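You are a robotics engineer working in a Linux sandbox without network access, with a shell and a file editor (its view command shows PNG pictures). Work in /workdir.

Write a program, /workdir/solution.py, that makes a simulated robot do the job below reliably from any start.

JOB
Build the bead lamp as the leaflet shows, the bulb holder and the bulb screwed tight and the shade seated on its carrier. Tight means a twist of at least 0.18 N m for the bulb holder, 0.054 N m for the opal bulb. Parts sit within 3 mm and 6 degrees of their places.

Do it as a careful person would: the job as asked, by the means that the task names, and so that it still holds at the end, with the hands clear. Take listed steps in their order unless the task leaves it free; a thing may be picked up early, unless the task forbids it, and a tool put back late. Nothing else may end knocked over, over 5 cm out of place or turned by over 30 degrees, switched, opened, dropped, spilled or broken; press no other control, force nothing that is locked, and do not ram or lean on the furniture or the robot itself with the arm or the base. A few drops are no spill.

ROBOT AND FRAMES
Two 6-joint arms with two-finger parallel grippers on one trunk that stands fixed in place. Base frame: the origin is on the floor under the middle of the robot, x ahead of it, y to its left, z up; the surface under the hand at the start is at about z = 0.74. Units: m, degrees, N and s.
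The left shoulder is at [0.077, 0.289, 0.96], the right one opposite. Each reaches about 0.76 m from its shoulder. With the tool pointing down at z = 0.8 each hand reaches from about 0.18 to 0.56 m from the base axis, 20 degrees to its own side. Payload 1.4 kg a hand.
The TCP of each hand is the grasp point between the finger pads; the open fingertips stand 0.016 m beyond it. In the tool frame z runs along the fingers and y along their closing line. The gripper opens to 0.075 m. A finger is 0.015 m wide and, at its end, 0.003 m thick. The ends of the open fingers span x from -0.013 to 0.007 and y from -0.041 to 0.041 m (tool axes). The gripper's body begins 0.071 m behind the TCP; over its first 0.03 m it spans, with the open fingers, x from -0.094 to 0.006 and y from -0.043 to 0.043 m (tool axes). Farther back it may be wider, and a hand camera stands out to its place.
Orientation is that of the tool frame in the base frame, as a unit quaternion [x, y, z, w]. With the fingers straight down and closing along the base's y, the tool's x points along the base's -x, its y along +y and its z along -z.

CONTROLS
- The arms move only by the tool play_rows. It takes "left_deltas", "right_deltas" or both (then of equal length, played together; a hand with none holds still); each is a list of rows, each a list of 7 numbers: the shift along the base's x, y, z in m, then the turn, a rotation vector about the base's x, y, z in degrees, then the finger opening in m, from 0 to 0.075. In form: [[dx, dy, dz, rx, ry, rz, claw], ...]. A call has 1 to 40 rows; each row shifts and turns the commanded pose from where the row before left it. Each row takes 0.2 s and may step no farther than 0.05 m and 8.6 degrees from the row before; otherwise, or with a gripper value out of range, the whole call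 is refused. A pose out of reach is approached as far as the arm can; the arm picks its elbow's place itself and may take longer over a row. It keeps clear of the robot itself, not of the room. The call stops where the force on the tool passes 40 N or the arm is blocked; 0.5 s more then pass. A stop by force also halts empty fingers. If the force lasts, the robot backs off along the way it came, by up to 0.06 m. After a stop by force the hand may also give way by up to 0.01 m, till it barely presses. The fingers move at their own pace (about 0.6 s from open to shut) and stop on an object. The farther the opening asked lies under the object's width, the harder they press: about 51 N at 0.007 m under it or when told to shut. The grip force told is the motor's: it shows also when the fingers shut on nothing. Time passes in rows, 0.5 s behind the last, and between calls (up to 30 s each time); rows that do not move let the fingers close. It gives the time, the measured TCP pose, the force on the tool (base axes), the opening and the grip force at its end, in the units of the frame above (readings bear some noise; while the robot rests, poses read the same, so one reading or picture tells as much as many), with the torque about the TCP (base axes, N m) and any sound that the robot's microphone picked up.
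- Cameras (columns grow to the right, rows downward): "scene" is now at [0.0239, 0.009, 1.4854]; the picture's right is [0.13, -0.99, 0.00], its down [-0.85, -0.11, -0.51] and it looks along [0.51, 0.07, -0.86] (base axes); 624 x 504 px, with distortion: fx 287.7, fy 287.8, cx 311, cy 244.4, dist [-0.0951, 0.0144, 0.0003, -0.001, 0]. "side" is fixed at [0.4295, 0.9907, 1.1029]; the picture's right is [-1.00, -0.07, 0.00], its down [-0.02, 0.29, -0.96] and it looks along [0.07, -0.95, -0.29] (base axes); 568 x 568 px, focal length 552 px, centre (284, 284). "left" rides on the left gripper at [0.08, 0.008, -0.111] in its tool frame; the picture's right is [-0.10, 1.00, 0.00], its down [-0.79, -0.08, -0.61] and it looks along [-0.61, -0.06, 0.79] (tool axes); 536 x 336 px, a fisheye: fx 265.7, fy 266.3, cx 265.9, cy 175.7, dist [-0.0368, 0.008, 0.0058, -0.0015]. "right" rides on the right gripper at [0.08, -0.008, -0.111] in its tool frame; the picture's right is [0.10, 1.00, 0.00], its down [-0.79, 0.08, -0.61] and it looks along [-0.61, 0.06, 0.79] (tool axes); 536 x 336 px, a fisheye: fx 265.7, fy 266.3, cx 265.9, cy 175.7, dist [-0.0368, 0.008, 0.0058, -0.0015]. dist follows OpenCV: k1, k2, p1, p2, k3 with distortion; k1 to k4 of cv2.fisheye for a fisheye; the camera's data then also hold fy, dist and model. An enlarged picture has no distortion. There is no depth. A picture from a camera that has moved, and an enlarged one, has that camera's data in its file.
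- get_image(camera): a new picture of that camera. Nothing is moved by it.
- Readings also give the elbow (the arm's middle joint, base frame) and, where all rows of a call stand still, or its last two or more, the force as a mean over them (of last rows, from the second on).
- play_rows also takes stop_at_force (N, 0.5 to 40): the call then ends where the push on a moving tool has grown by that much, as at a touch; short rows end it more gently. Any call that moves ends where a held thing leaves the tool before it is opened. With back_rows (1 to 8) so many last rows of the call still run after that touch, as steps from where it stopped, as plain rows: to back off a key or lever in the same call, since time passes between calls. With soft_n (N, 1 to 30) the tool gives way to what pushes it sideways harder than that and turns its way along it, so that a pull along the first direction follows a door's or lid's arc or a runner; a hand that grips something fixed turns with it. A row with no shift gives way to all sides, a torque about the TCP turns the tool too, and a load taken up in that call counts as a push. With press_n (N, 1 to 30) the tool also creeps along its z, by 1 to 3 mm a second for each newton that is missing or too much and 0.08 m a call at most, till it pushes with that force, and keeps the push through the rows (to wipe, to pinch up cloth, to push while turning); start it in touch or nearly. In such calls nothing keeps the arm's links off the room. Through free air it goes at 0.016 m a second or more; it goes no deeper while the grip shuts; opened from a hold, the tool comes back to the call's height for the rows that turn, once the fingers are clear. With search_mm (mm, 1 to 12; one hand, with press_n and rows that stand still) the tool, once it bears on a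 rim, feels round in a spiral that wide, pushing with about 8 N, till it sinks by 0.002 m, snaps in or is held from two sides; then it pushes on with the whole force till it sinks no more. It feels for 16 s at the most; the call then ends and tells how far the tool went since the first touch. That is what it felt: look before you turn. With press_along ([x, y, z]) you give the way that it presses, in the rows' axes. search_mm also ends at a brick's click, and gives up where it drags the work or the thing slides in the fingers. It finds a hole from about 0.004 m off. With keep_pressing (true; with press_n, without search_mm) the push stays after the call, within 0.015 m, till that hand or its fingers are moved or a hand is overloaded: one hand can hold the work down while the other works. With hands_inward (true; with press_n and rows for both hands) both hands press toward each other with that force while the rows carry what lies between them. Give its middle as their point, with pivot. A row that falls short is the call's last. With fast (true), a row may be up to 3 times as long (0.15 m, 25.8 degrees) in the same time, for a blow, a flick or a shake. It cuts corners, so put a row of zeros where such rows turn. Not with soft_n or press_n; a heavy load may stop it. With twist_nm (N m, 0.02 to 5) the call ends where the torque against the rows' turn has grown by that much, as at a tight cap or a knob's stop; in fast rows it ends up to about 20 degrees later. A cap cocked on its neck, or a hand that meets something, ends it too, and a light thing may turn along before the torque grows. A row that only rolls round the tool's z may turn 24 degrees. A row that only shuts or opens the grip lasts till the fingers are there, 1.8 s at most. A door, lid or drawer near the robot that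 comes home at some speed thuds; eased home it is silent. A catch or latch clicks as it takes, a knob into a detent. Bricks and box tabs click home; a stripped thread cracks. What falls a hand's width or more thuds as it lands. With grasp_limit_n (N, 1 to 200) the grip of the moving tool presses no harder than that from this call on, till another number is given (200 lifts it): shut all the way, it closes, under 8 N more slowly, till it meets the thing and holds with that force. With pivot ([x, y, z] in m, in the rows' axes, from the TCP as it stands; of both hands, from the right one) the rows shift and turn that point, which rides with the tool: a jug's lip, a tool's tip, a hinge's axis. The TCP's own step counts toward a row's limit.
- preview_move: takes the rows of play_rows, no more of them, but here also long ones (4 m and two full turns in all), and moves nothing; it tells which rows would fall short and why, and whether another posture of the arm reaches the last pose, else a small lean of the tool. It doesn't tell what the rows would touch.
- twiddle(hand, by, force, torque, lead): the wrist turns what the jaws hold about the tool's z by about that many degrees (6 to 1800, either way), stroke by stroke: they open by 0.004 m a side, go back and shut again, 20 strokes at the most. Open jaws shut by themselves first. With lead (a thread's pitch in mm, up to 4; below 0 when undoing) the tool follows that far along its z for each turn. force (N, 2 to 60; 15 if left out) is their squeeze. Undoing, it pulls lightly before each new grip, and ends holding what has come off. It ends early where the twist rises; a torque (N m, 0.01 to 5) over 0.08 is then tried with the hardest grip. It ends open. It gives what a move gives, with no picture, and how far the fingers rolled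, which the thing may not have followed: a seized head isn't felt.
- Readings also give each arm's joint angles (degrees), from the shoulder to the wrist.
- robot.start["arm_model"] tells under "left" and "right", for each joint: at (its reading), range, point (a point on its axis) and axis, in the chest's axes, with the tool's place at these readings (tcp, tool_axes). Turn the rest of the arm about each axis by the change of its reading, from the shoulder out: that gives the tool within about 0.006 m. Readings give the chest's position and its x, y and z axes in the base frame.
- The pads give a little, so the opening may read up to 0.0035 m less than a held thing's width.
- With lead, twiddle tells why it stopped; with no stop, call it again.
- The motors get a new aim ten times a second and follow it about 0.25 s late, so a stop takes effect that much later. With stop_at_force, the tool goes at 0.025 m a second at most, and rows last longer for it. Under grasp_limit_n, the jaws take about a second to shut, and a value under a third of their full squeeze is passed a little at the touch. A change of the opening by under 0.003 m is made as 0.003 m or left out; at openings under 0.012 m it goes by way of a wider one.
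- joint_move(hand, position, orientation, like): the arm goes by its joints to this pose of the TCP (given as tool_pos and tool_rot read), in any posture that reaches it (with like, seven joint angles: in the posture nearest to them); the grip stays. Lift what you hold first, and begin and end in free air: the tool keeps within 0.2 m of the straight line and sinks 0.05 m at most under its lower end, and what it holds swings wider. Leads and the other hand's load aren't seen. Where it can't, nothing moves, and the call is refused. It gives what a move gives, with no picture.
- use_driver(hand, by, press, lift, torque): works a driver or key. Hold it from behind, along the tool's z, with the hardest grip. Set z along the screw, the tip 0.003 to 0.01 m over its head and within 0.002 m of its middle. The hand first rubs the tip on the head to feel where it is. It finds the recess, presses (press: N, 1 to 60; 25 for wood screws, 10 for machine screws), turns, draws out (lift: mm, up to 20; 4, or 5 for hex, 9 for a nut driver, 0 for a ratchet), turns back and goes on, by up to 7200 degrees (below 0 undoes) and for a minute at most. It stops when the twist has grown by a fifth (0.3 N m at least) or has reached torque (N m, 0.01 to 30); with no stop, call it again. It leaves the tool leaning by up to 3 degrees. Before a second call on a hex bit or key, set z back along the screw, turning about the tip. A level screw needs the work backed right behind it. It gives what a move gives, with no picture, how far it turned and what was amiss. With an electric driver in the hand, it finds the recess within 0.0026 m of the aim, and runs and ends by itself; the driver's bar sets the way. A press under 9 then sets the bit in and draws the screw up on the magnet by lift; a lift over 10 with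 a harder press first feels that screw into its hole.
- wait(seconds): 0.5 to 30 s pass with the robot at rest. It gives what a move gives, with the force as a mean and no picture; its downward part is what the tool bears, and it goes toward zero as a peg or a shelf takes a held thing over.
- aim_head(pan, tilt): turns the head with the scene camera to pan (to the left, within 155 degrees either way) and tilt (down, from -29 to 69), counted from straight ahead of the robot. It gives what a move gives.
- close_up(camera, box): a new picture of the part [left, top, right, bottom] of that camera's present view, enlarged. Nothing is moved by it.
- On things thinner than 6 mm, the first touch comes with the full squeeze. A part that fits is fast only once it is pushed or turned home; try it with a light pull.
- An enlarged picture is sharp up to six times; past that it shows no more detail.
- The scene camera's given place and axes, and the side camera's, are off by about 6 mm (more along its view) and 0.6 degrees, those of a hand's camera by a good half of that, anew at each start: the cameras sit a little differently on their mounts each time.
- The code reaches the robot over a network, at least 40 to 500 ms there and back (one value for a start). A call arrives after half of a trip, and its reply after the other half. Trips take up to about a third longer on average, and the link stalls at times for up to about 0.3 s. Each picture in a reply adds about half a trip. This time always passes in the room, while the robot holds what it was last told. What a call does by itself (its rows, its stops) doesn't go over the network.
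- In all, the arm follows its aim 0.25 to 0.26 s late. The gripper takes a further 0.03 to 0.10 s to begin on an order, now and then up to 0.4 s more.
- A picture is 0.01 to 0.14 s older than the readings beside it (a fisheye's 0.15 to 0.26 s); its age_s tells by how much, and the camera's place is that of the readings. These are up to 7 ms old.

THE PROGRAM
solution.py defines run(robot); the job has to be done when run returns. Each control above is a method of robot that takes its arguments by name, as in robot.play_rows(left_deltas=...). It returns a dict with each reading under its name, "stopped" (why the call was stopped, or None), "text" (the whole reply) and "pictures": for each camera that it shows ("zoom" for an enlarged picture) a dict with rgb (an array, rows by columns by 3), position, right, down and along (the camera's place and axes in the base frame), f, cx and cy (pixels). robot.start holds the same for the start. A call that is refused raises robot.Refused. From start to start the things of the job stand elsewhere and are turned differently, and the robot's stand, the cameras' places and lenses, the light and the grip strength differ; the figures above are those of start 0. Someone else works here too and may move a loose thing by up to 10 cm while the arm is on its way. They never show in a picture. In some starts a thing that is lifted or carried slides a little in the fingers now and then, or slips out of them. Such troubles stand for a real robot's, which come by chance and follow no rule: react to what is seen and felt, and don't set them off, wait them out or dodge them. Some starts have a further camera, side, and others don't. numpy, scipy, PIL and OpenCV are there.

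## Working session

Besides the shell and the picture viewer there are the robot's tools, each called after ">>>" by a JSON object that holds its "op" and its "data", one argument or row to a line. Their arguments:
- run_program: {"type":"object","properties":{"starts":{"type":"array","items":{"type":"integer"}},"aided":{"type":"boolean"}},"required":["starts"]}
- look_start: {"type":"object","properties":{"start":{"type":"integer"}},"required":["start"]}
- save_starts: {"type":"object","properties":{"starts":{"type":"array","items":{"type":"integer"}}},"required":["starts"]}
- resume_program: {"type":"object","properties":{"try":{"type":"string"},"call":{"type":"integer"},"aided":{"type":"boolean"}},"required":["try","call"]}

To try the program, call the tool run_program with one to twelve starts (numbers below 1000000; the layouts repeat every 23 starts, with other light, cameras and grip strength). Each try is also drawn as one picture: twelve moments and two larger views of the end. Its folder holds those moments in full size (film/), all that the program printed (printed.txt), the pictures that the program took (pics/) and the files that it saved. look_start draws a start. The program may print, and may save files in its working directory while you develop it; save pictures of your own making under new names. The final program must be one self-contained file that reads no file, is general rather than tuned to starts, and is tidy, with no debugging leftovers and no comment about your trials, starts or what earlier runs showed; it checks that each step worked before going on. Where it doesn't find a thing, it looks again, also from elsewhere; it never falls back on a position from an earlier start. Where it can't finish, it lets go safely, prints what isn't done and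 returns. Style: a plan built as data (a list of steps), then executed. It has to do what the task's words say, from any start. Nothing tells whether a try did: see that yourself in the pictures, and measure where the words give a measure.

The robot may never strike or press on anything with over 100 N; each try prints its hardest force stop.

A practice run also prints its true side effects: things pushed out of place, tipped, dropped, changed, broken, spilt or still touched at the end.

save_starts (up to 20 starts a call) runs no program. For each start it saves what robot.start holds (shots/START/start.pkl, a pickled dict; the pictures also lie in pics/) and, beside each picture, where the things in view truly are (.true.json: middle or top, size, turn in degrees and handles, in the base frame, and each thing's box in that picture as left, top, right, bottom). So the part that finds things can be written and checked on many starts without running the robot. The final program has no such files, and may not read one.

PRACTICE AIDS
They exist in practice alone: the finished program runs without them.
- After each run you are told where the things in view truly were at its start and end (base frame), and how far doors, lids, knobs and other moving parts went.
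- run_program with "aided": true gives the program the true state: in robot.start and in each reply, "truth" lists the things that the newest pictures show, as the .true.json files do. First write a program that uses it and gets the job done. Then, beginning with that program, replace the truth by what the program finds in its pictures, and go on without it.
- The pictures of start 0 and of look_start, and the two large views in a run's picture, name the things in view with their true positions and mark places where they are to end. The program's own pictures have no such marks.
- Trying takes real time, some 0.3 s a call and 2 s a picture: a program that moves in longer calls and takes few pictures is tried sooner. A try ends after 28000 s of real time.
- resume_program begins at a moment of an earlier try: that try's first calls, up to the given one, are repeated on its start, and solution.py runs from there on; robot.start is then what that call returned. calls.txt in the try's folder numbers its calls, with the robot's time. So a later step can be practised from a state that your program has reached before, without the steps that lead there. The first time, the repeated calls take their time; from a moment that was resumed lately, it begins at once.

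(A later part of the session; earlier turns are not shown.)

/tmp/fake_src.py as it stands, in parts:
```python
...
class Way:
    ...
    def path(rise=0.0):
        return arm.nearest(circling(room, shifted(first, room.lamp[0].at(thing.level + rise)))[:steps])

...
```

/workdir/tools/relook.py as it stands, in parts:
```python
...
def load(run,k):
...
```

View /workdir/view/a.png

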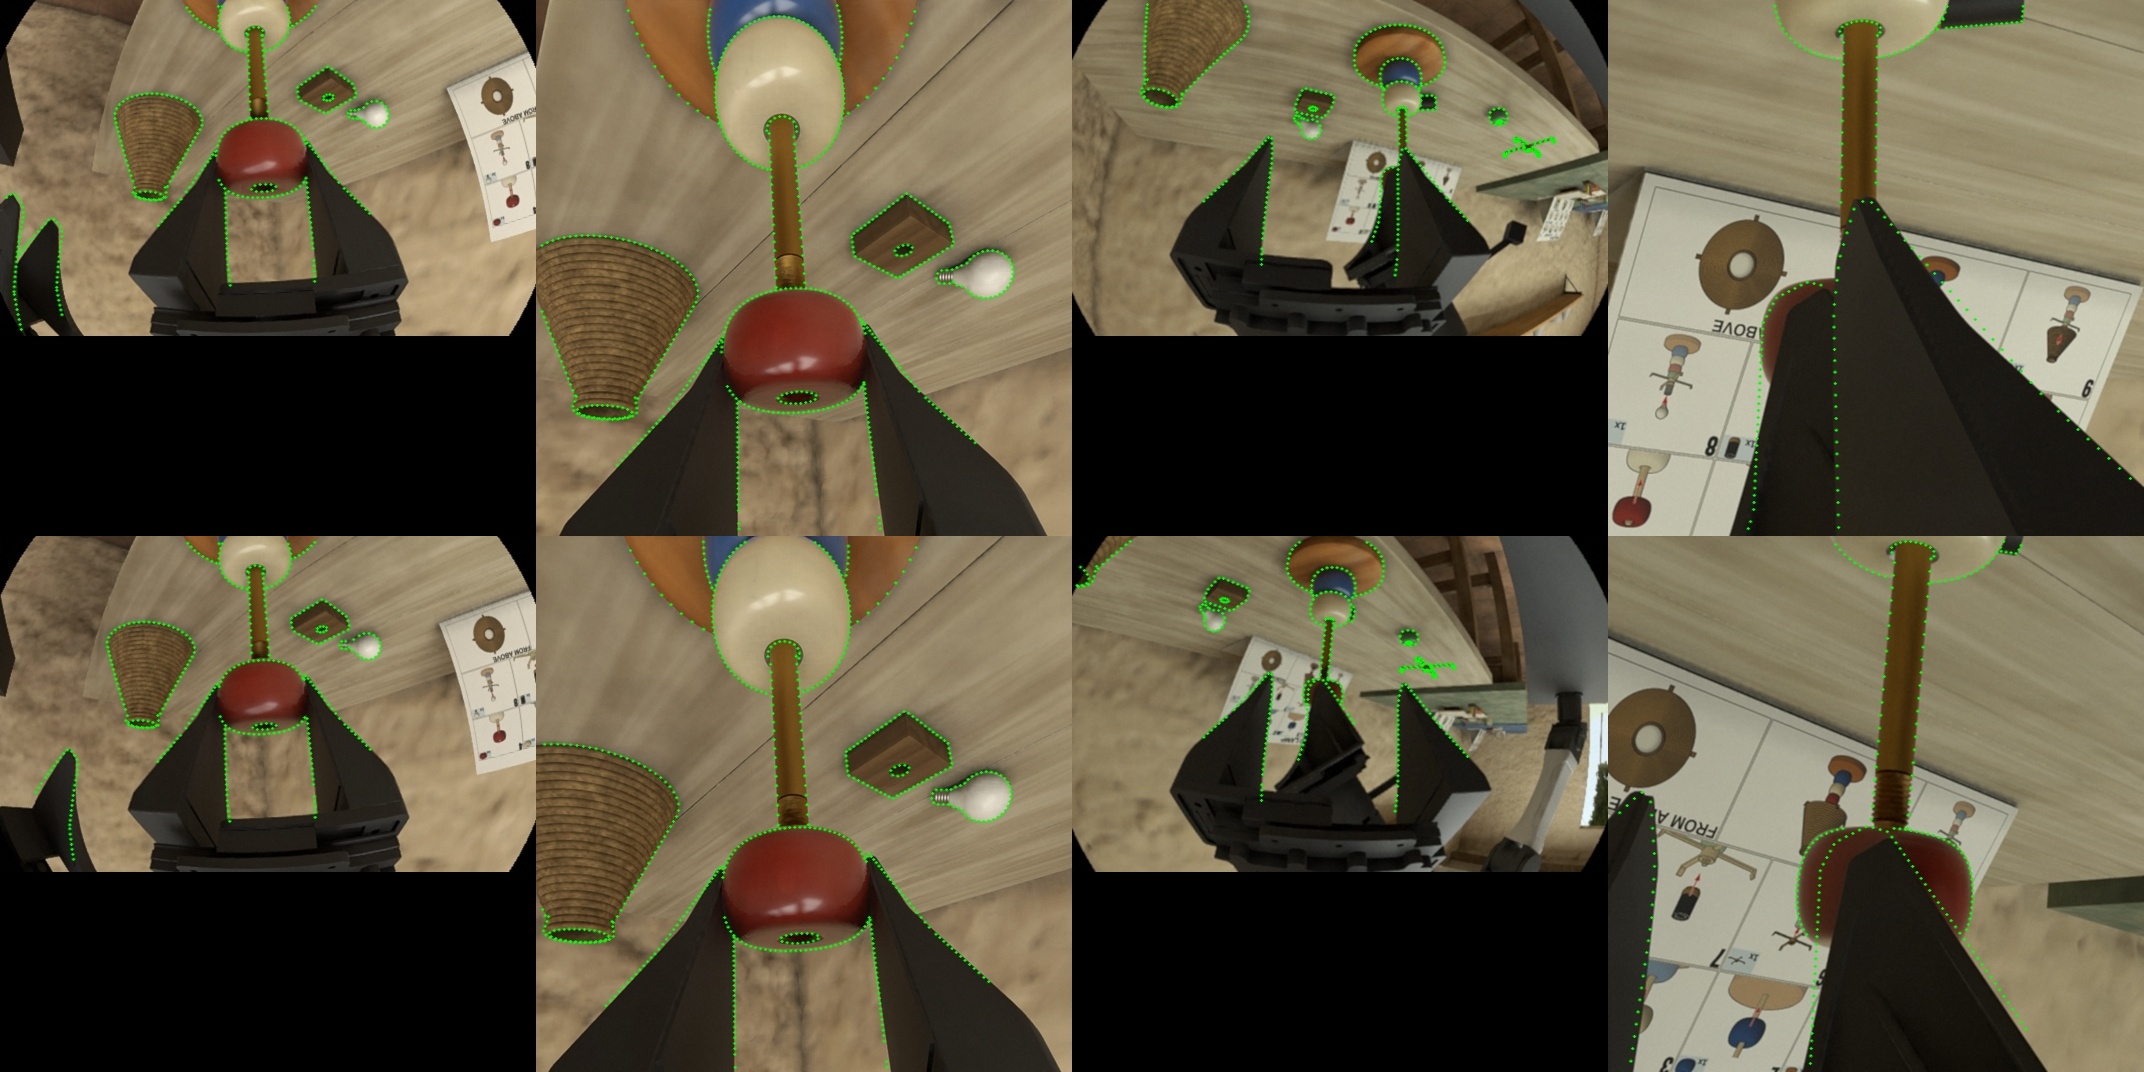

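```bash
cd /workdir; cat src/j_plan.py
```

```text
from i_grasp import *

HANDLING, CLEARING = 3.0, 1.5


def elbow_room(room, points, things, heights=(0.01, 0.15)):
    """How far places on the table, at these heights over it, lie from the things and from the table's edge."""
    free = [thing.distance(points + z * UP, 0.3) for thing in things + room.fixtures[1:] for z in heights]
    return np.min(free + [points[:, 0] - room.front + 0.015], 0)


def places(room, step):
    x, y = np.meshgrid(np.arange(room.front + 0.06, 0.56, step), np.arange(-0.44, 0.5, step))
    return np.c_[x.ravel(), y.ravel(), np.full(x.size, TABLE)]


def free_spots(room, thing):
    """The x and y of a few places, spread over the table, with room for a part."""
    points = places(room, 0.02)
    free = elbow_room(room, points, around(room, thing)) - thing.radius
    if room.site is not None and thing.name != "foot":
        free = np.minimum(free, np.linalg.norm(points - room.site, axis=1) - thing.radius - 0.11)
    shifts = []
    for aim in [(0.34, y) for y in (-0.32, -0.16, 0, 0.16, 0.32)] + [(0.44, y) for y in (-0.25, 0, 0.25)]:
        score = np.minimum(free, 0.07) - 0.25 * np.linalg.norm(points[:, :2] - aim, axis=1) - (free < 0.012)
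        for shift in shifts:
            score -= np.linalg.norm(points[:, :2] - shift[:2], axis=1) < 0.06
        if score.max() > -0.5:
            shifts.append(points[score.argmax()] * [1, 1, 0])
    return shifts


def stops(room, thing):
    """Where a part can be put down on its way: for each stop, the poses that are alike there."""
    tilts = {"holder": (0, 90), "bulb": (71,)}.get(thing.name, (0,))
    poses = np.vstack([rests(thing.name, tilt, 30) for tilt in tilts])
    return [alike(thing.name, shifted(T, shift)) for shift in free_spots(room, thing) for T in poses]


def stop_efforts(room, arm, thing, nodes, grips):
    """The least effort for each grip at each of the stops."""
    cost = table_effort(room, arm, thing, np.vstack(nodes), grips)
    return np.minimum.reduceat(cost, np.cumsum([0] + [len(node) for node in nodes[:-1]]), axis=1)


class Way:
    """The cheapest way of a part to its goal, with stops on the table for a change of grip or hand.

    goal(arm, grips) gives the effort at the goal for each grip and each of the poses there."""

    def __init__(self, room, thing, goal):
        self.room, self.thing, self.goal = room, thing, goal
        self.grips = grasps(thing.name)
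        self.ends = np.array([goal(arm, self.grips).min(1) for arm in room.arms])
        self.nodes, self.rest = [], np.zeros(0)

    def add_stops(self):
        """Work out the stops and the effort that remains from each."""
        self.nodes = stops(self.room, self.thing)
        if not self.nodes:
            return
        efforts = np.array([stop_efforts(self.room, arm, self.thing, self.nodes, self.grips) for arm in self.room.arms])
        for _ in range(4):
            self.rest = (efforts + self.ends[..., None]).min((0, 1)) + HANDLING
            self.ends = np.minimum(self.ends, (efforts + self.rest).min(2))

    def start(self):
        """The arm to take the part with, the part's pose, and the tool's pose in the part's axes."""
        poses = alike(self.thing.name, self.thing.T)
        here = np.array([table_effort(self.room, arm, self.thing, poses, self.grips) for arm in self.room.arms])
        if (here.min(2) + self.ends).min() > here.min() + HANDLING + 1.5:
            self.add_stops()
        cost = here + self.ends[..., None]
        side, grip, spin = np.unravel_index(cost.argmin(), cost.shape)
        if not np.isfinite(cost.min()):
            raise Trouble("no hand can get the %s to its place" % self.thing.name)
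        return self.room.arms[side], poses[spin], self.grips[grip]

    def onward(self, arm):
        """The pose at which the arm should put the part down, or None if it can take it to its goal."""
        direct = self.goal(arm, inv(arm.grip)[None]).min()
        if direct > HANDLING + 3 and not self.nodes:
            self.add_stops()
        if self.nodes:
            rest = np.repeat(self.rest, [len(node) for node in self.nodes])
            stop, cost = best_leaving(self.room, arm, np.vstack(self.nodes), rest)
            if cost < direct:
                return stop
        if not np.isfinite(direct):
            raise Trouble("the %s lies badly in the fingers" % self.thing.name)
        return None


def watch_posture(room, arm, point, postures):
    """A posture from which an arm's camera sees a point from the side while the other arm passes the postures."""
    other = room.other(arm)
    bearing, rise, apart, lean = (a.ravel() for a in np.meshgrid(
        np.radians(np.arange(0, 360, 15)), np.radians([12, 22, 32]), [0.22, 0.26, 0.31], np.radians([10, 22, 34, 46])))
    R = about(UP, bearing) @ about(Y, -lean) @ np.diag([-1.0, 1, -1])
    rays = (about(UP, bearing) @ about(Y, rise))[..., 0]
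    T = pose(R, point - apart[:, None] * rays - R @ arm.mount[:3, 3])
    loads = [] if other.held is None else other.model.forward(postures) @ other.grip
    things = room.standing() + [Thing("load", other.held.pieces, P) for P in loads]
    cost = effort(room, arm, T[None], OPEN, things, 1)
    able = np.flatnonzero(np.isfinite(cost))
    if not len(able):
        return None
    T, rays, q = T[able], rays[able], arm.solve(T[able])[0]
    seen = apply(inv(T @ arm.mount), point[None])[:, 0]
    below = np.degrees(np.arctan2(seen[:, 1], seen[:, 2]))
    theirs = (other.model.forward(postures[0]) @ other.mount)[:3, 3] - point
    across = np.abs(np.cross(unit(rays * [1, 1, 0]), unit(theirs * [1, 1, 0]))[:, 2])
    free = np.min([room.apart(arm, q, p) for p in postures] + [room.clearance(arm, q, OPEN, None, things) + 0.01], 0)
    passing = np.min([room.apart(arm, q + t * (arm.q - q)) for t in (0.15, 0.3, 0.45)], 0)
    cost = cost[able] + 4 * (1 - across) + 12 * apart[able] + rise[able] + 0.2 * np.maximum(np.abs(below + 4) - 14, 0)
    cost += np.where(free < 0.03, np.inf, 60 * (0.06 - free).clip(0)) + 100 * (0.04 - passing).clip(0)
    cost += 0.3 * np.abs(q - arm.q).max(1)
    hiding = [Thing("hand", finger_pieces(other.opening), other.model.forward(postures[0]))]
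    hiding += [thing for thing in room.standing() if thing not in room.lamp]
    lower = apply(loads[0], other.held.dots[other.held.dots[:, 2] < other.held.middle[2]]) if len(loads) else point[None]
    best = np.argsort(cost)[:min(60, np.isfinite(cost).sum())]
    for i in best:
        eye, front = (T[i] @ arm.mount)[:3, 3], point - 0.02 * rays[i] - [[0, 0, 0], [0, 0, 0.02]]
        blocked = any(thing.hides(eye, front, 0.002).any() for thing in hiding)
        cost[i] += np.inf if blocked else 4 * hiding[0].hides(eye, lower, 0.002).mean()
    for i in best[np.argsort(cost[best])][:2]:
        if np.isfinite(cost[i]) and room.route(arm, q[i]) is not None:
            return q[i]
    return None


def crowding(thing, points):
    """How much a thing would be in the way of a lamp at these places."""
    free = thing.distance(points + 0.01 * UP, 0.3)
    wish = 0.15 if thing.name in SCREWED else 0.12 if thing.name in ("shade", "leaflet") else 0.1
    return 30 * (wish - free).clip(0) + 1000 * (0.084 - free).clip(0)


def site_costs(room, points):
    """How ill places on the table suit the lamp, for the arms' reach and for what must be cleared away."""
    near, far = np.sort([np.linalg.norm(points[:, :2] - arm.origin[:2, 3], axis=1) for arm in room.arms], 0)
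    cost = 40 * (near - 0.37).clip(0) + 300 * (near - 0.425).clip(0) + 100 * (0.25 - near).clip(0)
    cost += 25 * (far - 0.48).clip(0) + 500 * (room.front + 0.072 - points[:, 0]).clip(0)
    for thing in around(room, room.things["foot"]) + room.fixtures[1:]:
        cost += np.minimum(crowding(thing, points), CLEARING if thing.name in GRIPS else np.inf)
    return cost
```

```bash
cd /workdir; grep -n -E '^(look|>>|TROUBLE|STEP)' runs/032_start77/log.txt | awk '/STEP holder/{f=1} f{print} /TROUBLE/{if(f)exit}' | sed -E 's/ (r|l) \[[^]]*\]//g; s/(blu|cre|gre|car|sha|blo|red)[0-9]+ //g' | cut -c1-220 | head -60; echo;  grep -n -E '^(look|>>|TROUBLE|STEP)' runs/032_start79/log.txt | awk '/STEP foot/{f=1} f{print} /TROUBLE/{if(f)exit}' | sed -E 's/ (r|l) \[[^]]*\]//g; s/(cre|gre|car|sha|blo|red|hol|bul)[0-9]+ //g' | cut -c1-220 | head -24
```

```text
524:STEP holder True t=724 dt=338 real=1149 cpu=75
526:>> take  right bulb  
531:look67 bul93   0.2s | hol off [-0.0, 0.0] lev 162.0 tilt 0.0 ERR [-0.0, 0.0, -0.0] tilt 0 yaw -107.0/86.0 ft 0
534:look68 bul81   0.1s | hol off [-0.0, 0.0] lev 162.0 tilt 0.0 ERR [-0.0, 0.0, -0.0] tilt 0 yaw -107.0/86.0 ft 0
542:look69 bul83 grip [1.8, 6.9, -0.5, -6.5, 1.5, -5.6]  0.2s 
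545:>> call_watcher  right  
548:look70 foo98 hol68 bul90 grip [1.0, -0.4, 0.4, 0.6, 1.5, 0.4] {'foo': [0.4, 1.3, 0.1]} 2.2s | bul off [-2.1, -0.5] lev 234.6 tilt 1.3 ERR [-0.8, -1.8, 0.5] tilt 10 yaw 157.0/86.0 ft 0
551:look71 foo98 hol68 bul91 grip [0.5, -0.1, -0.8, -0.1, 0.2, 0.8]  1.4s | bul off [0.3, -0.5] lev 217.9 tilt 0.3 ERR [-0.9, -1.5, -0.1] tilt 9 yaw 157.0/86.0 ft 0
552:>> enter  
553:>> align     
562:look72 foo98 hol62 bul88 grip [-0.1, 0.2, -0.1, -0.4, -0.1, 0.0]  1.4s | bul off [0.1, -0.3] lev 205.9 tilt 0.6 ERR [-1.6, -2.3, -0.1] tilt 9 yaw 156.0/86.0 ft 0
565:look73 foo96 hol66 bul80 grip [0.5, 1.3, -1.0, -1.9, 0.5, 0.3]  1.4s | bul off [0.2, -1.4] lev 203.6 tilt 1.0 ERR [-1.5, -2.8, 0.6] tilt 10 yaw 157.0/86.0 ft 0
568:look74 foo97 hol67 bul82 grip [-0.4, 0.4, -0.2, -0.5, -0.3, 0.1]  0.8s | bul off [0.5, -1.3] lev 203.2 tilt 0.6 ERR [-0.9, -2.5, 0.2] tilt 12 yaw 157.0/86.0 ft 0
571:look75 foo98 hol67 bul88 grip [-0.5, -0.0, 0.4, 0.7, -1.5, -2.5]  1.4s | bul off [-1.0, -0.0] lev 217.3 tilt 0.7 ERR [-1.2, -2.5, 0.2] tilt 12 yaw 157.0/86.0 ft 0
572:>> align     
577:look76 foo98 hol66 bul90 grip [-0.6, -1.0, 0.3, 1.2, -0.6, 0.7]  1.3s | bul off [-0.3, 2.4] lev 208.5 tilt 1.7 ERR [-1.5, -1.6, -0.5] tilt 11 yaw 157.0/86.0 ft 0
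582:look77 foo99 hol63 bul91 grip [0.0, -0.3, 0.3, 0.4, 0.1, -0.1]  1.3s | bul off [-0.2, 0.8] lev 206.8 tilt 0.5 ERR [-1.5, -2.3, -0.3] tilt 10 yaw 155.0/86.0 ft 0
585:look78 foo98 hol62 bul89 grip [-1.2, 2.1, -2.1, -3.3, -1.0, 1.4]  1.3s | bul off [0.2, -0.7] lev 203.5 tilt 2.1 ERR [-0.6, -3.2, -0.5] tilt 11 yaw 156.0/86.0 ft 0
588:look79 foo98 hol64 bul91 grip [-2.6, 1.1, -1.8, -1.9, -3.0, 0.9]  1.1s | bul off [1.3, -0.2] lev 203.4 tilt 2.1 ERR [-0.8, -3.1, 0.4] tilt 14 yaw 157.0/86.0 ft 0
591:look80 foo98 hol67 bul92 grip [-0.6, -0.5, 0.3, 0.4, -0.2, 0.9]  1.4s | bul off [0.7, -0.4] lev 215.2 tilt 2.7 ERR [-0.2, -2.7, 0.1] tilt 14 yaw 157.0/86.0 ft 0
592:>> align     
597:look81 foo99 hol67 bul90 grip [-1.2, -1.1, 0.4, 1.0, -0.7, 1.3]  0.7s | bul off [-0.7, 1.7] lev 206.2 tilt 1.0 ERR [-0.7, -2.0, 0.2] tilt 11 yaw 158.0/86.0 ft 0
604:look82 foo99 hol66 bul88 grip [-0.3, -0.7, 0.3, 0.8, -0.1, 0.7]  0.7s | bul off [-0.3, 1.9] lev 207.3 tilt 0.9 ERR [-0.7, -1.6, 0.3] tilt 10 yaw 157.0/86.0 ft 0
607:look83 foo99 hol69 bul91 grip [-0.1, 0.2, 0.0, -0.4, 0.2, 0.2]  1.3s | bul off [-1.0, 1.0] lev 207.9 tilt 0.3 ERR [0.0, -1.9, -0.1] tilt 9 yaw 158.0/86.0 ft 0
610:look84 foo99 hol69 bul87 grip [-1.9, 0.7, -1.8, -1.1, -2.8, 0.2]  1.4s | bul off [-0.3, 0.4] lev 203.2 tilt 1.7 ERR [-0.3, -0.9, 0.2] tilt 11 yaw 158.0/86.0 ft 0
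613:look85 foo99 hol80 bul91 grip [-4.9, 1.6, -4.9, -2.3, -7.8, 0.0]  4.2s | bul off [1.1, 0.8] lev 203.8 tilt 4.8 ERR [-0.4, -1.7, 0.6] tilt 13 yaw 160.0/86.0 ft 0
616:look86 foo99 hol75 bul93 grip [0.2, 0.3, 0.1, 0.1, -0.1, -0.8]  0.7s | bul off [-0.0, 0.4] lev 217.0 tilt 4.4 ERR [-0.5, -1.6, -0.1] tilt 13 yaw 160.0/86.0 ft 0
617:>> align     
630:look87 foo99 hol82 bul91 grip [-0.6, -0.3, -0.0, 0.4, -0.7, 0.2]  0.8s | bul off [-2.4, -0.6] lev 204.9 tilt 0.3 ERR [-0.2, -0.5, -0.2] tilt 11 yaw 160.0/86.0 ft 0
637:look88 foo99 hol77 bul92 grip [-0.3, -0.3, 0.3, 0.3, -0.2, 0.2]  0.8s | bul off [-1.4, 0.7] lev 206.6 tilt 0.6 ERR [-0.5, -0.6, -0.4] tilt 11 yaw 160.0/86.0 ft 0
640:look89 foo99 hol78 bul91 grip [-0.4, 0.1, -0.9, -0.5, -0.7, 0.5]  0.7s | bul off [-0.7, 0.6] lev 203.3 tilt 1.3 ERR [0.1, -1.1, 0.3] tilt 12 yaw 160.0/86.0 ft 0
643:look90 foo99 hol85 bul92 grip [-1.5, 0.3, -1.4, -1.5, -1.4, 1.3]  0.8s | bul off [0.0, 0.4] lev 203.2 tilt 2.0 ERR [0.1, -0.8, 0.2] tilt 13 yaw 160.0/86.0 ft 0
646:look91 foo99 hol69 bul93 grip [-0.1, 0.1, 0.1, -0.1, -0.0, -0.1]  0.7s | bul off [-0.5, -0.9] lev 212.1 tilt 1.5 ERR [-0.3, -0.7, 0.1] tilt 12 yaw 160.0/86.0 ft 0
647:>> align     
654:look92 foo99 hol69 bul92 grip [-0.5, -0.4, 0.1, 0.2, -0.2, 0.7]  0.8s | bul off [-0.8, 0.1] lev 207.5 tilt 0.5 ERR [-0.8, -1.3, 0.4] tilt 11 yaw 160.0/86.0 ft 0
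661:look93 foo99 hol78 bul94 grip [-0.1, -0.2, 0.0, 0.2, 0.1, 0.3]  0.7s | bul off [-0.6, -0.6] lev 207.9 tilt 0.7 ERR [-0.9, -0.9, -0.1] tilt 10 yaw 160.0/86.0 ft 0
664:look94 foo99 hol83 bul95 grip [-0.8, 0.3, -1.4, -1.0, -1.3, 0.5]  0.7s | bul off [0.4, -0.3] lev 203.2 tilt 1.2 ERR [-0.6, -1.0, 0.2] tilt 11 yaw 160.0/86.0 ft 0
667:look95 foo98 hol85 bul94 grip [-1.1, 0.6, -1.4, -0.9, -1.8, 0.0]  0.8s | bul off [0.5, -0.8] lev 203.2 tilt 0.9 ERR [-0.5, -1.4, 0.2] tilt 11 yaw 160.0/86.0 ft 0
670:look96 foo99 hol75 bul95 grip [-0.8, -1.0, 0.3, 1.5, -1.0, 0.4]  0.7s | bul off [1.2, 1.0] lev 213.4 tilt 2.1 ERR [0.0, -1.3, 0.4] tilt 11 yaw 160.0/86.0 ft 0
671:>> align     
678:look97 foo99 hol80 bul93 grip [-0.3, -0.2, 0.0, 0.4, -0.3, 0.2]  0.7s | bul off [-0.8, -0.3] lev 209.3 tilt 0.4 ERR [-0.8, -0.5, 0.3] tilt 9 yaw 160.0/86.0 ft 0
681:look98 foo99 hol75 bul90 grip [-0.5, -0.1, -0.7, 0.3, -1.3, -0.1]  0.7s | bul off [-0.7, 0.1] lev 203.5 tilt 1.1 ERR [-0.1, -0.4, 0.4] tilt 9 yaw 160.0/86.0 ft 0
684:look99 foo99 hol81 bul91 grip [-0.8, -0.6, -0.6, 0.3, -1.0, 0.8]  0.7s | bul off [0.2, 0.1] lev 203.1 tilt 2.2 ERR [-0.5, -1.0, 0.1] tilt 9 yaw 160.0/86.0 ft 0
687:look100 foo99 hol74 bul94 grip [-0.4, 0.2, 0.3, -0.5, 0.1, 0.2]  0.7s | bul off [-0.3, -1.0] lev 213.1 tilt 1.0 ERR [-0.7, -0.5, 0.0] tilt 8 yaw 159.0/86.0 ft 0
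688:TROUBLE t=947 the bulb won't go onto the lamp @ screw>thread>enter

84:STEP foot True t=101 dt=101 real=143 cpu=18
86:>> take  right blue  
92:look10 blu89  {'blu': [1.0, -2.8, -0.0], 'red': [0.8, -2.7, -0.0]} 0.2s | foo off [0.0, 0.0] lev 0.0 tilt 0.0 ERR [0.0, 0.0, 0.0] tilt 0 yaw 133.0/133.0 ft 0
95:look11 blu97  {'cre': [-2.7, -2.0, -0.0]} 0.3s | foo off [0.0, 0.0] lev 0.0 tilt 0.0 ERR [0.0, 0.0, 0.0] tilt 0 yaw 133.0/133.0 ft 0
101:look12 blu69 grip [-2.3, 1.7, 1.9, -0.2, -1.1, 0.2] {'cre': [-2.0, -0.5, 0.0]} 0.7s 
104:>> call_watcher  right  
107:look13 foo94 blu78 grip [0.8, 0.2, -0.2, -0.0, -0.4, 0.0] {'sha': [1.8, 0.3, 0.0], 'gre': [0.8, 0.9, -0.0], 'cre': [2.8, 0.6, 0.0], 'foo': [1.3, -0.9, -0.1]} 1.0s | blu off [-5.6, -1.1] lev 202.2 tilt 0.5 ERR [-3.5, 
110:look14 foo97 blu69 grip [-0.6, 0.1, -0.1, -0.1, -0.9, 0.1]  1.0s | blu off [0.3, 1.3] lev 183.4 tilt 1.4 ERR [-3.8, 2.9, 0.5] tilt 1 yaw 53.0/133.0 ft 0
111:>> enter  
112:>> align     
115:look15 foo97 blu71 grip [-0.1, 0.0, 0.0, 0.0, -0.3, -0.0]  1.0s | blu off [-0.1, 0.4] lev 173.7 tilt 0.5 ERR [-4.2, 2.2, 0.7] tilt 2 yaw 53.0/133.0 ft 0
118:look16 foo97 blu69 grip [-0.1, -0.0, -0.0, -0.1, 0.0, 0.1]  1.0s | blu off [3.9, 5.6] lev 170.5 tilt 2.1 ERR [-3.5, 2.1, 0.5] tilt 2 yaw 53.0/133.0 ft 0
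121:look17 foo96 blu70 grip [0.2, -0.0, 0.2, 0.1, 0.4, -0.0]  0.7s | blu off [5.5, 8.0] lev 170.5 tilt 2.7 ERR [-4.1, 2.3, 0.6] tilt 2 yaw 54.0/133.0 ft 0
124:look18 foo96 blu68 grip [0.0, 0.1, -0.2, -0.1, 0.4, 0.1]  1.0s | blu off [3.1, 5.7] lev 180.8 tilt 1.6 ERR [-4.4, 2.4, 0.8] tilt 2 yaw 54.0/133.0 ft 0
125:>> align     
134:look19 foo96 blu71 grip [-0.2, -0.0, 0.3, 0.1, -0.5, -0.1]  0.9s | blu off [-0.4, -0.4] lev 171.4 tilt 0.4 ERR [-3.5, 2.4, 0.4] tilt 2 yaw 54.0/133.0 ft 0
137:look20 foo97 blu68 grip [0.0, -0.1, -0.3, -0.0, -0.2, 0.0]  1.0s | blu off [3.3, 4.2] lev 170.6 tilt 2.2 ERR [-4.1, 2.6, 0.5] tilt 1 yaw 54.0/133.0 ft 0
140:look21 foo98 blu70 grip [-0.1, 0.1, 0.2, 0.1, -0.3, -0.0]  0.9s | blu off [3.7, 5.3] lev 170.5 tilt 2.8 ERR [-3.8, 2.5, 0.5] tilt 2 yaw 54.0/133.0 ft 0
143:look22 foo96 blu73 grip [0.3, -0.1, 0.4, 0.0, -0.0, -0.0]  1.0s | blu off [0.9, 4.1] lev 181.1 tilt 2.3 ERR [-3.6, 2.5, 0.0] tilt 2 yaw 54.0/133.0 ft 0
144:>> align     
157:look23 foo98 blu73 grip [-0.0, -0.1, 0.0, 0.0, 0.2, -0.0]  0.9s | blu off [-0.9, -0.6] lev 173.7 tilt 0.3 ERR [-3.9, 2.4, 0.6] tilt 2 yaw 55.0/133.0 ft 0
160:look24 foo97 blu74 grip [-0.2, 0.1, -0.1, 0.1, 0.0, -0.0]  1.0s | blu off [3.5, 3.8] lev 170.2 tilt 1.4 ERR [-3.8, 2.4, 0.2] tilt 1 yaw 55.0/133.0 ft 0
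163:look25 foo96 blu74 grip [-0.2, 0.1, -0.2, -0.1, -0.2, 0.0]  1.0s | blu off [5.1, 6.1] lev 170.5 tilt 2.7 ERR [-4.4, 2.4, 0.5] tilt 2 yaw 55.0/133.0 ft 0
166:look26 foo97 blu73 grip [0.3, -0.1, 0.4, -0.1, 0.4, 0.1]  0.9s | blu off [4.9, 3.4] lev 182.8 tilt 1.9 ERR [-4.4, 1.9, 0.8] tilt 2 yaw 55.0/133.0 ft 0
```

```bash
cd /workdir; rm -f view/a.png; python3 -c "
import cv2,numpy as np
a=cv2.imread('runs/032_start79/look015.jpg');b=cv2.imread('runs/032_start77/look077.jpg');c=cv2.imread('runs/032_start77/look098.jpg')
h=min(a.shape[1],b.shape[1])
im=np.vstack([a[:,:h],b[:,:h],c[:,:h]])
cv2.imwrite('view/a.png',cv2.resize(im,None,fx=0.9,fy=0.9,interpolation=cv2.INTER_AREA))"; grep -n -E '^(look|>>|TROUBLE|STEP)' runs/032_start77/log.txt | awk '/TROUBLE/{f=1} f{print} /STEP bulb/{exit}' | sed -E 's/ (r|l) \[[^]]*\]//g; s/(blu|cre|gre|car|sha|blo|red)[0-9]+ //g' | cut -c1-200 | head -24
```

```text
688:TROUBLE t=947 the bulb won't go onto the lamp @ screw>thread>enter
689:>> recover 
690:>> free_hand  right
695:>> put_down  right 
699:look101 bul96 grip [1.7, 3.9, -0.8, -2.3, -0.5, -5.4]  0.2s 
707:look102 bul81  {'bul': [2.5, -1.9, 0.4]} 0.2s | hol off [-0.0, -0.0] lev 162.0 tilt 0.0 ERR [-0.0, -0.0, -0.0] tilt 0 yaw -107.0/86.0 ft 0
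708:>> free_hand  left
712:>> take  right bulb  
715:look103 bul97   0.2s | hol off [-0.0, -0.0] lev 162.0 tilt 0.0 ERR [-0.0, -0.0, -0.0] tilt 0 yaw -107.0/86.0 ft 0
718:look104 bul100   0.1s | hol off [-0.0, -0.0] lev 162.0 tilt 0.0 ERR [-0.0, -0.0, -0.0] tilt 0 yaw -107.0/86.0 ft 0
724:look105 bul94 grip [-0.8, 2.1, -0.3, -3.2, -0.7, 1.3]  0.2s 
728:>> call_watcher  right  
731:look106 foo98 hol84 bul95 grip [4.3, 1.0, 3.5, -0.5, 7.1, -1.2]  1.1s | bul off [2.8, -3.3] lev 231.1 tilt 6.5 ERR [-0.9, -3.5, -0.1] tilt 15 yaw 164.0/86.0 ft 0
734:look107 foo97 hol72 bul93 grip [-0.7, -2.1, -0.5, 2.0, -1.1, 1.8]  0.6s | bul off [0.5, 3.0] lev 210.4 tilt 1.8 ERR [-0.7, -2.1, 0.5] tilt 16 yaw 164.0/86.0 ft 0
735:>> enter  
736:>> align     
747:look108 foo97 hol70 bul93 grip [-0.7, -1.1, 0.1, 0.8, -0.4, 1.2]  0.6s | bul off [1.0, 0.8] lev 208.5 tilt 1.7 ERR [-0.2, -2.2, -0.4] tilt 14 yaw 164.0/86.0 ft 0
760:look109 foo97 hol80 bul90 grip [-0.3, -0.4, -0.1, 0.2, -0.3, 0.4]  0.6s | bul off [-1.2, -0.8] lev 205.6 tilt 0.3 ERR [-0.0, -1.7, -0.4] tilt 12 yaw 164.0/86.0 ft 0
769:look110 foo98 hol71 bul93 grip [-0.4, -0.7, 0.0, 0.5, -0.3, 0.7]  0.7s | bul off [0.4, 1.5] lev 208.8 tilt 1.2 ERR [0.0, -1.1, -0.2] tilt 12 yaw 164.0/86.0 ft 0
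774:look111 foo97 hol80 bul93 grip [-0.3, -1.0, -0.1, 0.7, -0.3, 1.2]  0.7s | bul off [-0.0, 1.3] lev 208.7 tilt 1.0 ERR [-0.3, -1.3, -0.3] tilt 11 yaw 164.0/86.0 ft 0
777:look112 foo98 hol75 bul92 grip [-1.7, -1.1, -2.0, 0.3, -3.0, 1.5]  0.7s | bul off [0.9, 2.3] lev 203.8 tilt 2.3 ERR [-0.2, -1.1, -0.2] tilt 11 yaw 165.0/86.0 ft 0
780:look113 foo97 hol60 bul90 grip [-1.1, -0.7, -1.1, 0.3, -1.9, 0.8]  0.7s | bul off [2.0, 2.6] lev 204.0 tilt 2.4 ERR [-0.7, -0.6, -0.0] tilt 10 yaw 165.0/86.0 ft 0
783:look114 foo97 hol72 bul94 grip [-0.1, 0.8, 0.5, -0.5, 0.2, -0.8]  0.8s | bul off [2.4, 2.1] lev 219.2 tilt 1.4 ERR [-0.3, -1.5, 0.1] tilt 10 yaw 165.0/86.0 ft 0
784:>> align     
```

View /workdir/view/a.png

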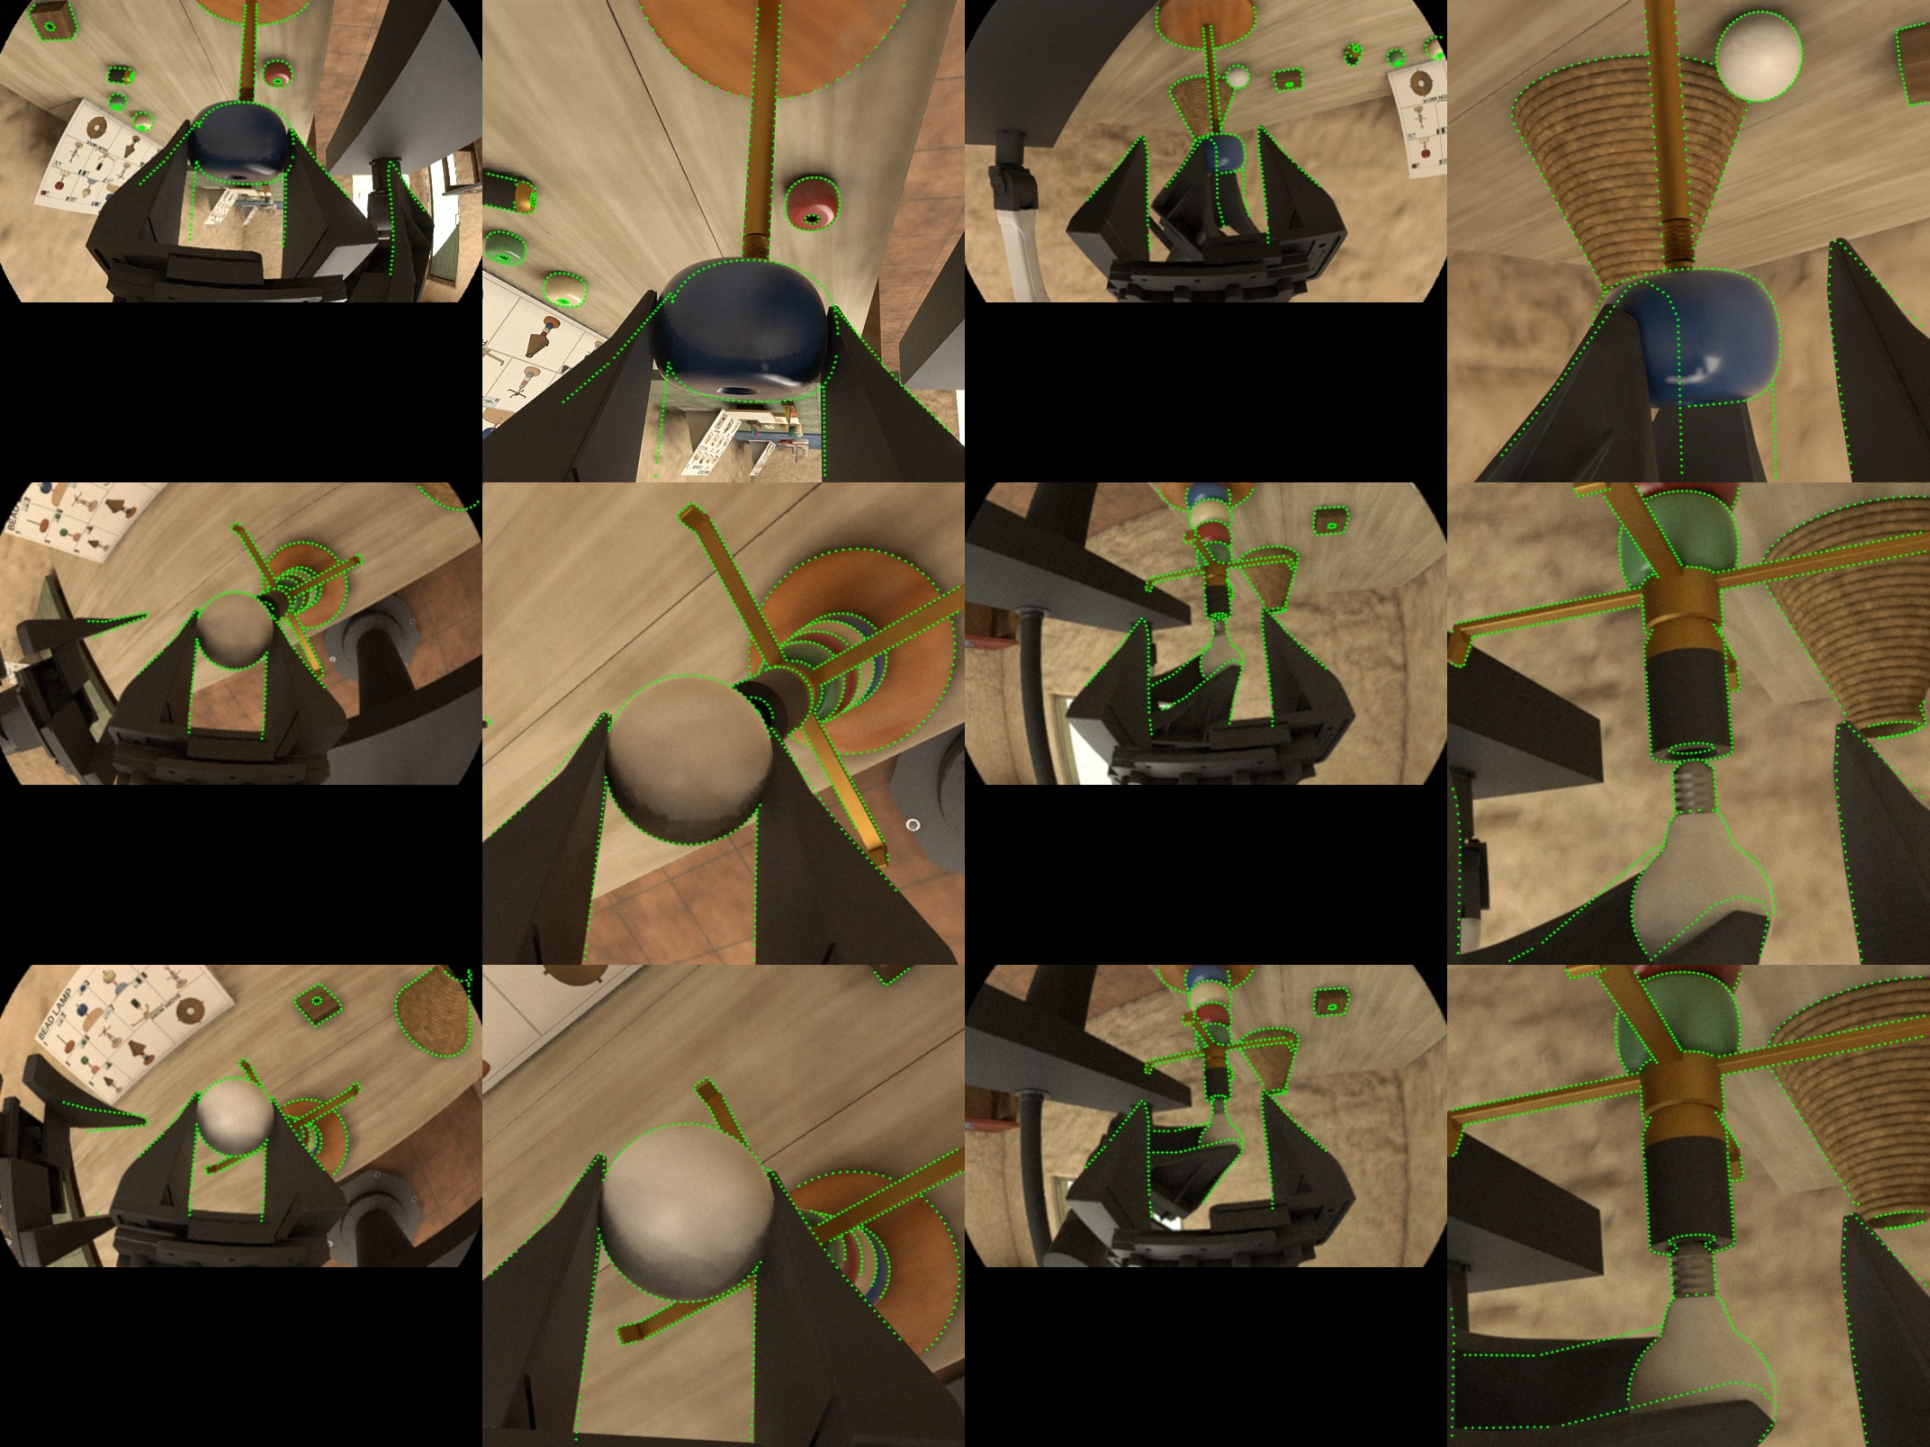

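```bash
cd /workdir; cat > /tmp/m1.py <<'EOF'
import sys,glob,re,pickle,json
import numpy as np
sys.path.insert(0,'/workdir/tools')
from scipy.spatial.transform import Rotation
for d in sorted(glob.glob('/workdir/runs/03[2]_*')+glob.glob('/workdir/runs/02[78]_*')):
    f=sorted(glob.glob(d+'/look*.pkl'))
    if not f: continue
    st=pickle.load(open(f[0],'rb'))
    print(d[-11:],*[(a['side'][0],(1000*a['mount'][:3,3]).round(1).tolist()) for a in st['arms']])
EOF
python3 /tmp/m1.py; ls runs/032_start79/pics | head -12; cat tools/relook.py
```

```text
027_start11 ('r', [81.0, -5.3, -111.7]) ('l', [82.5, 6.2, -110.8])
027_start12 ('r', [83.4, -6.6, -115.1]) ('l', [76.4, 2.7, -109.6])
027_start14 ('r', [82.6, -5.0, -112.3]) ('l', [81.5, 8.4, -113.9])
027_start15 ('r', [81.3, -7.3, -112.4]) ('l', [80.6, 8.3, -113.1])
027_start16 ('r', [81.1, -4.7, -109.1]) ('l', [81.0, 10.6, -112.9])
027_start17 ('r', [83.9, -2.8, -113.3]) ('l', [79.8, 8.9, -109.8])
027_start18 ('r', [83.0, -5.5, -113.9]) ('l', [79.8, 7.4, -109.6])
027_start19 ('r', [79.3, -7.0, -114.4]) ('l', [81.9, 7.3, -115.4])
027_start20 ('r', [77.3, -9.4, -113.1]) ('l', [76.9, 6.8, -108.9])
027_start22 ('r', [78.8, -8.8, -109.6]) ('l', [77.5, 7.3, -111.1])
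027_start36 ('r', [78.6, -9.3, -110.5]) ('l', [80.5, 7.5, -112.8])
/027_start6 ('r', [81.8, -5.4, -115.0]) ('l', [79.5, 8.4, -112.8])
028_start46 ('r', [76.4, -9.9, -111.6]) ('l', [81.3, 5.6, -111.1])
028_start47 ('r', [79.0, -8.9, -110.9]) ('l', [76.4, 7.6, -108.3])
028_start48 ('r', [77.6, -6.7, -110.1]) ('l', [83.2, 6.0, -110.8])
028_start49 ('r', [81.6, -9.3, -115.1]) ('l', [83.7, 9.6, -113.6])
028_start50 ('r', [79.4, -5.5, -110.7]) ('l', [77.7, 7.4, -111.3])
028_start51 ('r', [75.7, -6.1, -110.3]) ('l', [78.7, 7.6, -111.0])
028_start52 ('r', [79.0, -6.6, -109.1]) ('l', [79.5, 13.7, -112.8])
028_start53 ('r', [74.7, -8.4, -112.0]) ('l', [81.5, 8.8, -111.3])
028_start54 ('r', [84.7, -8.3, -113.6]) ('l', [80.0, 9.7, -112.7])
028_start55 ('r', [80.1, -7.2, -106.1]) ('l', [82.1, 8.9, -111.8])
028_start56 ('r', [79.3, -10.8, -113.0]) ('l', [80.0, 7.2, -110.2])
028_start59 ('r', [74.6, -6.3, -110.2]) ('l', [79.1, 7.5, -109.3])
032_start65 ('r', [80.7, -11.8, -108.2]) ('l', [79.8, 10.8, -112.9])
032_start66 ('r', [79.2, -8.3, -115.4]) ('l', [78.7, 3.3, -113.2])
032_start72 ('r', [75.8, -7.3, -111.6]) ('l', [80.6, 9.4, -111.1])
032_start73 ('r', [80.5, -7.7, -114.0]) ('l', [77.2, 8.9, -107.1])
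032_start74 ('r', [78.7, -9.4, -110.4]) ('l', [77.6, 7.5, -106.3])
032_start75 ('r', [81.3, -9.2, -113.1]) ('l', [82.2, 8.7, -106.7])
032_start76 ('r', [81.2, -7.4, -108.1]) ('l', [78.4, 3.0, -108.8])
032_start77 ('r', [79.5, -4.5, -109.3]) ('l', [81.4, 8.3, -112.3])
032_start78 ('r', [78.4, -7.3, -107.5]) ('l', [76.8, 8.3, -112.0])
032_start79 ('r', [78.6, -10.8, -113.2]) ('l', [83.2, 10.2, -114.5])
032_start80 ('r', [77.9, -5.9, -107.6]) ('l', [82.7, 9.6, -115.3])
032_start82 ('r', [77.0, -8.7, -108.5]) ('l', [78.4, 7.2, -108.9])
000_left.json
000_left.png
000_right.json
000_right.png
000_scene.json
000_scene.png
000_side.json
000_side.png
001_right.json
001_right.png
002_left.json
002_left.png
"""Offline replay of logged looks."""
import sys,os,time,pickle,glob,re,json
os.environ['OMP_NUM_THREADS']='1';os.environ['OPENBLAS_NUM_THREADS']='1'
import numpy as np
_src='\n'.join(re.sub(r'^from [a-z]_\w+ import \*\n','',open(f).read(),flags=re.M) for f in sorted(glob.glob(os.environ.get('SRC','/workdir/src')+'/[a-z]_*.py')))
exec(compile(_src,'src','exec'));cv2.setNumThreads(1)
np.set_printoptions(precision=1,suppress=True,linewidth=170)
MM=np.array([1e3,1e3,1e3,57.3,57.3,57.3])
HH=dict(foot=85,blue=19,cream=16.5,red=14.5,green=12,carrier=8,shade=66,holder=21,bulb=35,block=11)
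def _pic(f):
    d=json.load(open(f[:-4]+'.json'));d['rgb']=cv2.imread(f)[:,:,::-1];return d
class Tape:
    def __init__(s,run,n):
        fs=[f for f in sorted(glob.glob('/workdir/runs/%s/pics/*.png'%run),key=lambda f:int(os.path.basename(f).split('_')[0])) if not os.path.basename(f).startswith('000')]
        s.fs=fs[sum(int(l.split()[0])<=n and l.split()[3] in('get_image','close_up') for l in open('/workdir/runs/%s/calls.txt'%run)):]
        s.start=pickle.load(open('/workdir/runs/%s/foot.pkl'%run,'rb'))['start']
    def get_image(s,camera):
        while not s.fs[0].endswith('_%s.png'%camera): s.fs.pop(0)
        return dict(pictures={camera:_pic(s.fs.pop(0))})
    def close_up(s,camera,box):
        assert 'zoom' in s.fs[0],s.fs[0]
        return dict(pictures={'zoom':_pic(s.fs.pop(0))})
def load(run,k):
    d=pickle.load(open('/workdir/runs/%s/look%03d.pkl'%(run,k),'rb'));room=Room(Tape(run,d['n']))
    room.things={n:Thing(n,SHAPES[n],T) for n,T in d['things'].items()};room.lamp=[room.things[n] for n in d['lamp']];room.front=d['front'];room.head=d['head']
    for n,t in room.things.items(): t.doubt,t.tight=d['doubts'][n],n in d.get('tight',[])
    room.fixtures+=[Thing('leaflet',[Piece(p,None)],T) for p,T in d['fixtures']]
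    for a,s in zip(room.arms,d['arms']):
        a.model.x,a.model.P=s.pop('x'),s.pop('P');h=s.pop('held');a.__dict__.update(s);a.held=room.things[h] if h else None
    arms=[a for s in d['sides'] for a in room.arms if a.side==s]
    return room,arms,[room.things[x] if isinstance(x,str) else x for x in d['args']],d['truth']
LAST=[None];_match=match
def match(room,eyes,*a,**k):
    r=_match(room,eyes,*a,**k);LAST[0]=eyes,r[1];return r
def draw(v,things,only=None,crop=None):
    im=(255*(v.rgb[:,:,::-1]/255.)**0.8).astype(np.uint8).copy();k=1
    if crop is not None:
        uv=v.project(apply(crop.T,crop.dots));c=(uv.min(0)+uv.max(0))/2;h=0.65*(uv.max(0)-uv.min(0)).max();k=200/h
        M=np.array([[k,0,200-k*c[0]],[0,k,200-k*c[1]]]);im=cv2.warpAffine(im,M,(400,400),flags=cv2.INTER_CUBIC)
    for t in things:
        if t.name=='hand' or only and t is not only: continue
        P,uv,nr,col=outline(v,t,things)
        if len(P)<1: continue
        gain=v.f/np.linalg.norm(P.mean(0)-v.T[:3,3]);o,q=snap(v,uv,nr,col,max(2.5,0.0006*gain),gain,0.7*(t.name in BEADS))
        for p,oo,qq in zip(uv,o,q):
            if crop is not None: p=M@np.r_[p,1]
            cv2.circle(im,tuple(int(x) for x in (p*16)),18,(0,255,0) if qq>0.3 else (0,0,255) if qq<0.1 else (0,200,255),-1,cv2.LINE_AA,4)
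    return im
def err(room,t,tr):
    """Estimate less truth, against the foot if it is seen."""
    if t.name not in tr: return np.full(3,np.nan)
    e=t.at(HH[t.name]/1e3)-np.array(tr[t.name]['centre'])
    if 'foot' in tr and t.name!='foot': e=e-(room.things['foot'].at(0.085)-tr['foot']['centre'])
    return 1e3*e
def relook(run,k,show=False,crop=True):
    room,arms,args,tr=load(run,k);t=args[0] if args else None;g0=arms[0].grip;T0=t.T if t else None;t0=time.time()
    r=look(room,arms,*args);ims=None
    if show:
        eyes,ev=LAST[0];ims=[draw(e.views[-1],ev,crop=t if crop else None) for e in eyes]
    line='%s %d %s %.2f'%(run,k,t.name[:3],r.get(t,-1))+(' grip %s'%(gap(g0,arms[0].grip)*MM) if arms[0].held else ' moved %s'%(gap(T0,t.T)*MM))+' err %s tilt %.1f/%s %.1fs'%(err(room,t,tr),angle(t.axis,UP),tr.get(t.name,{}).get('tilt'),time.time()-t0)
    return line,ims,room,arms,t,r,tr
def sheet(ims,cols=4,name='/workdir/view/a.png'):
    h=max(i.shape[0] for i in ims);w=max(i.shape[1] for i in ims);ims=[np.pad(i,((0,h-i.shape[0]),(0,w-i.shape[1]),(0,0))) for i in ims]
    ims+=[ims[0]*0]*(-len(ims)%cols);cv2.imwrite(name,np.vstack([np.hstack(ims[i:i+cols]) for i in range(0,len(ims),cols)]))
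if __name__=='__main__':
    ims=[]
    for a in sys.argv[1:]:
        run,ks=a.split(':')
        for k in ks.split(','):
            r=relook(run,int(k),True,not os.environ.get('FULL'));print(r[0]);ims+=r[1]
    sheet(ims,int(os.environ.get('COLS',4)))
```

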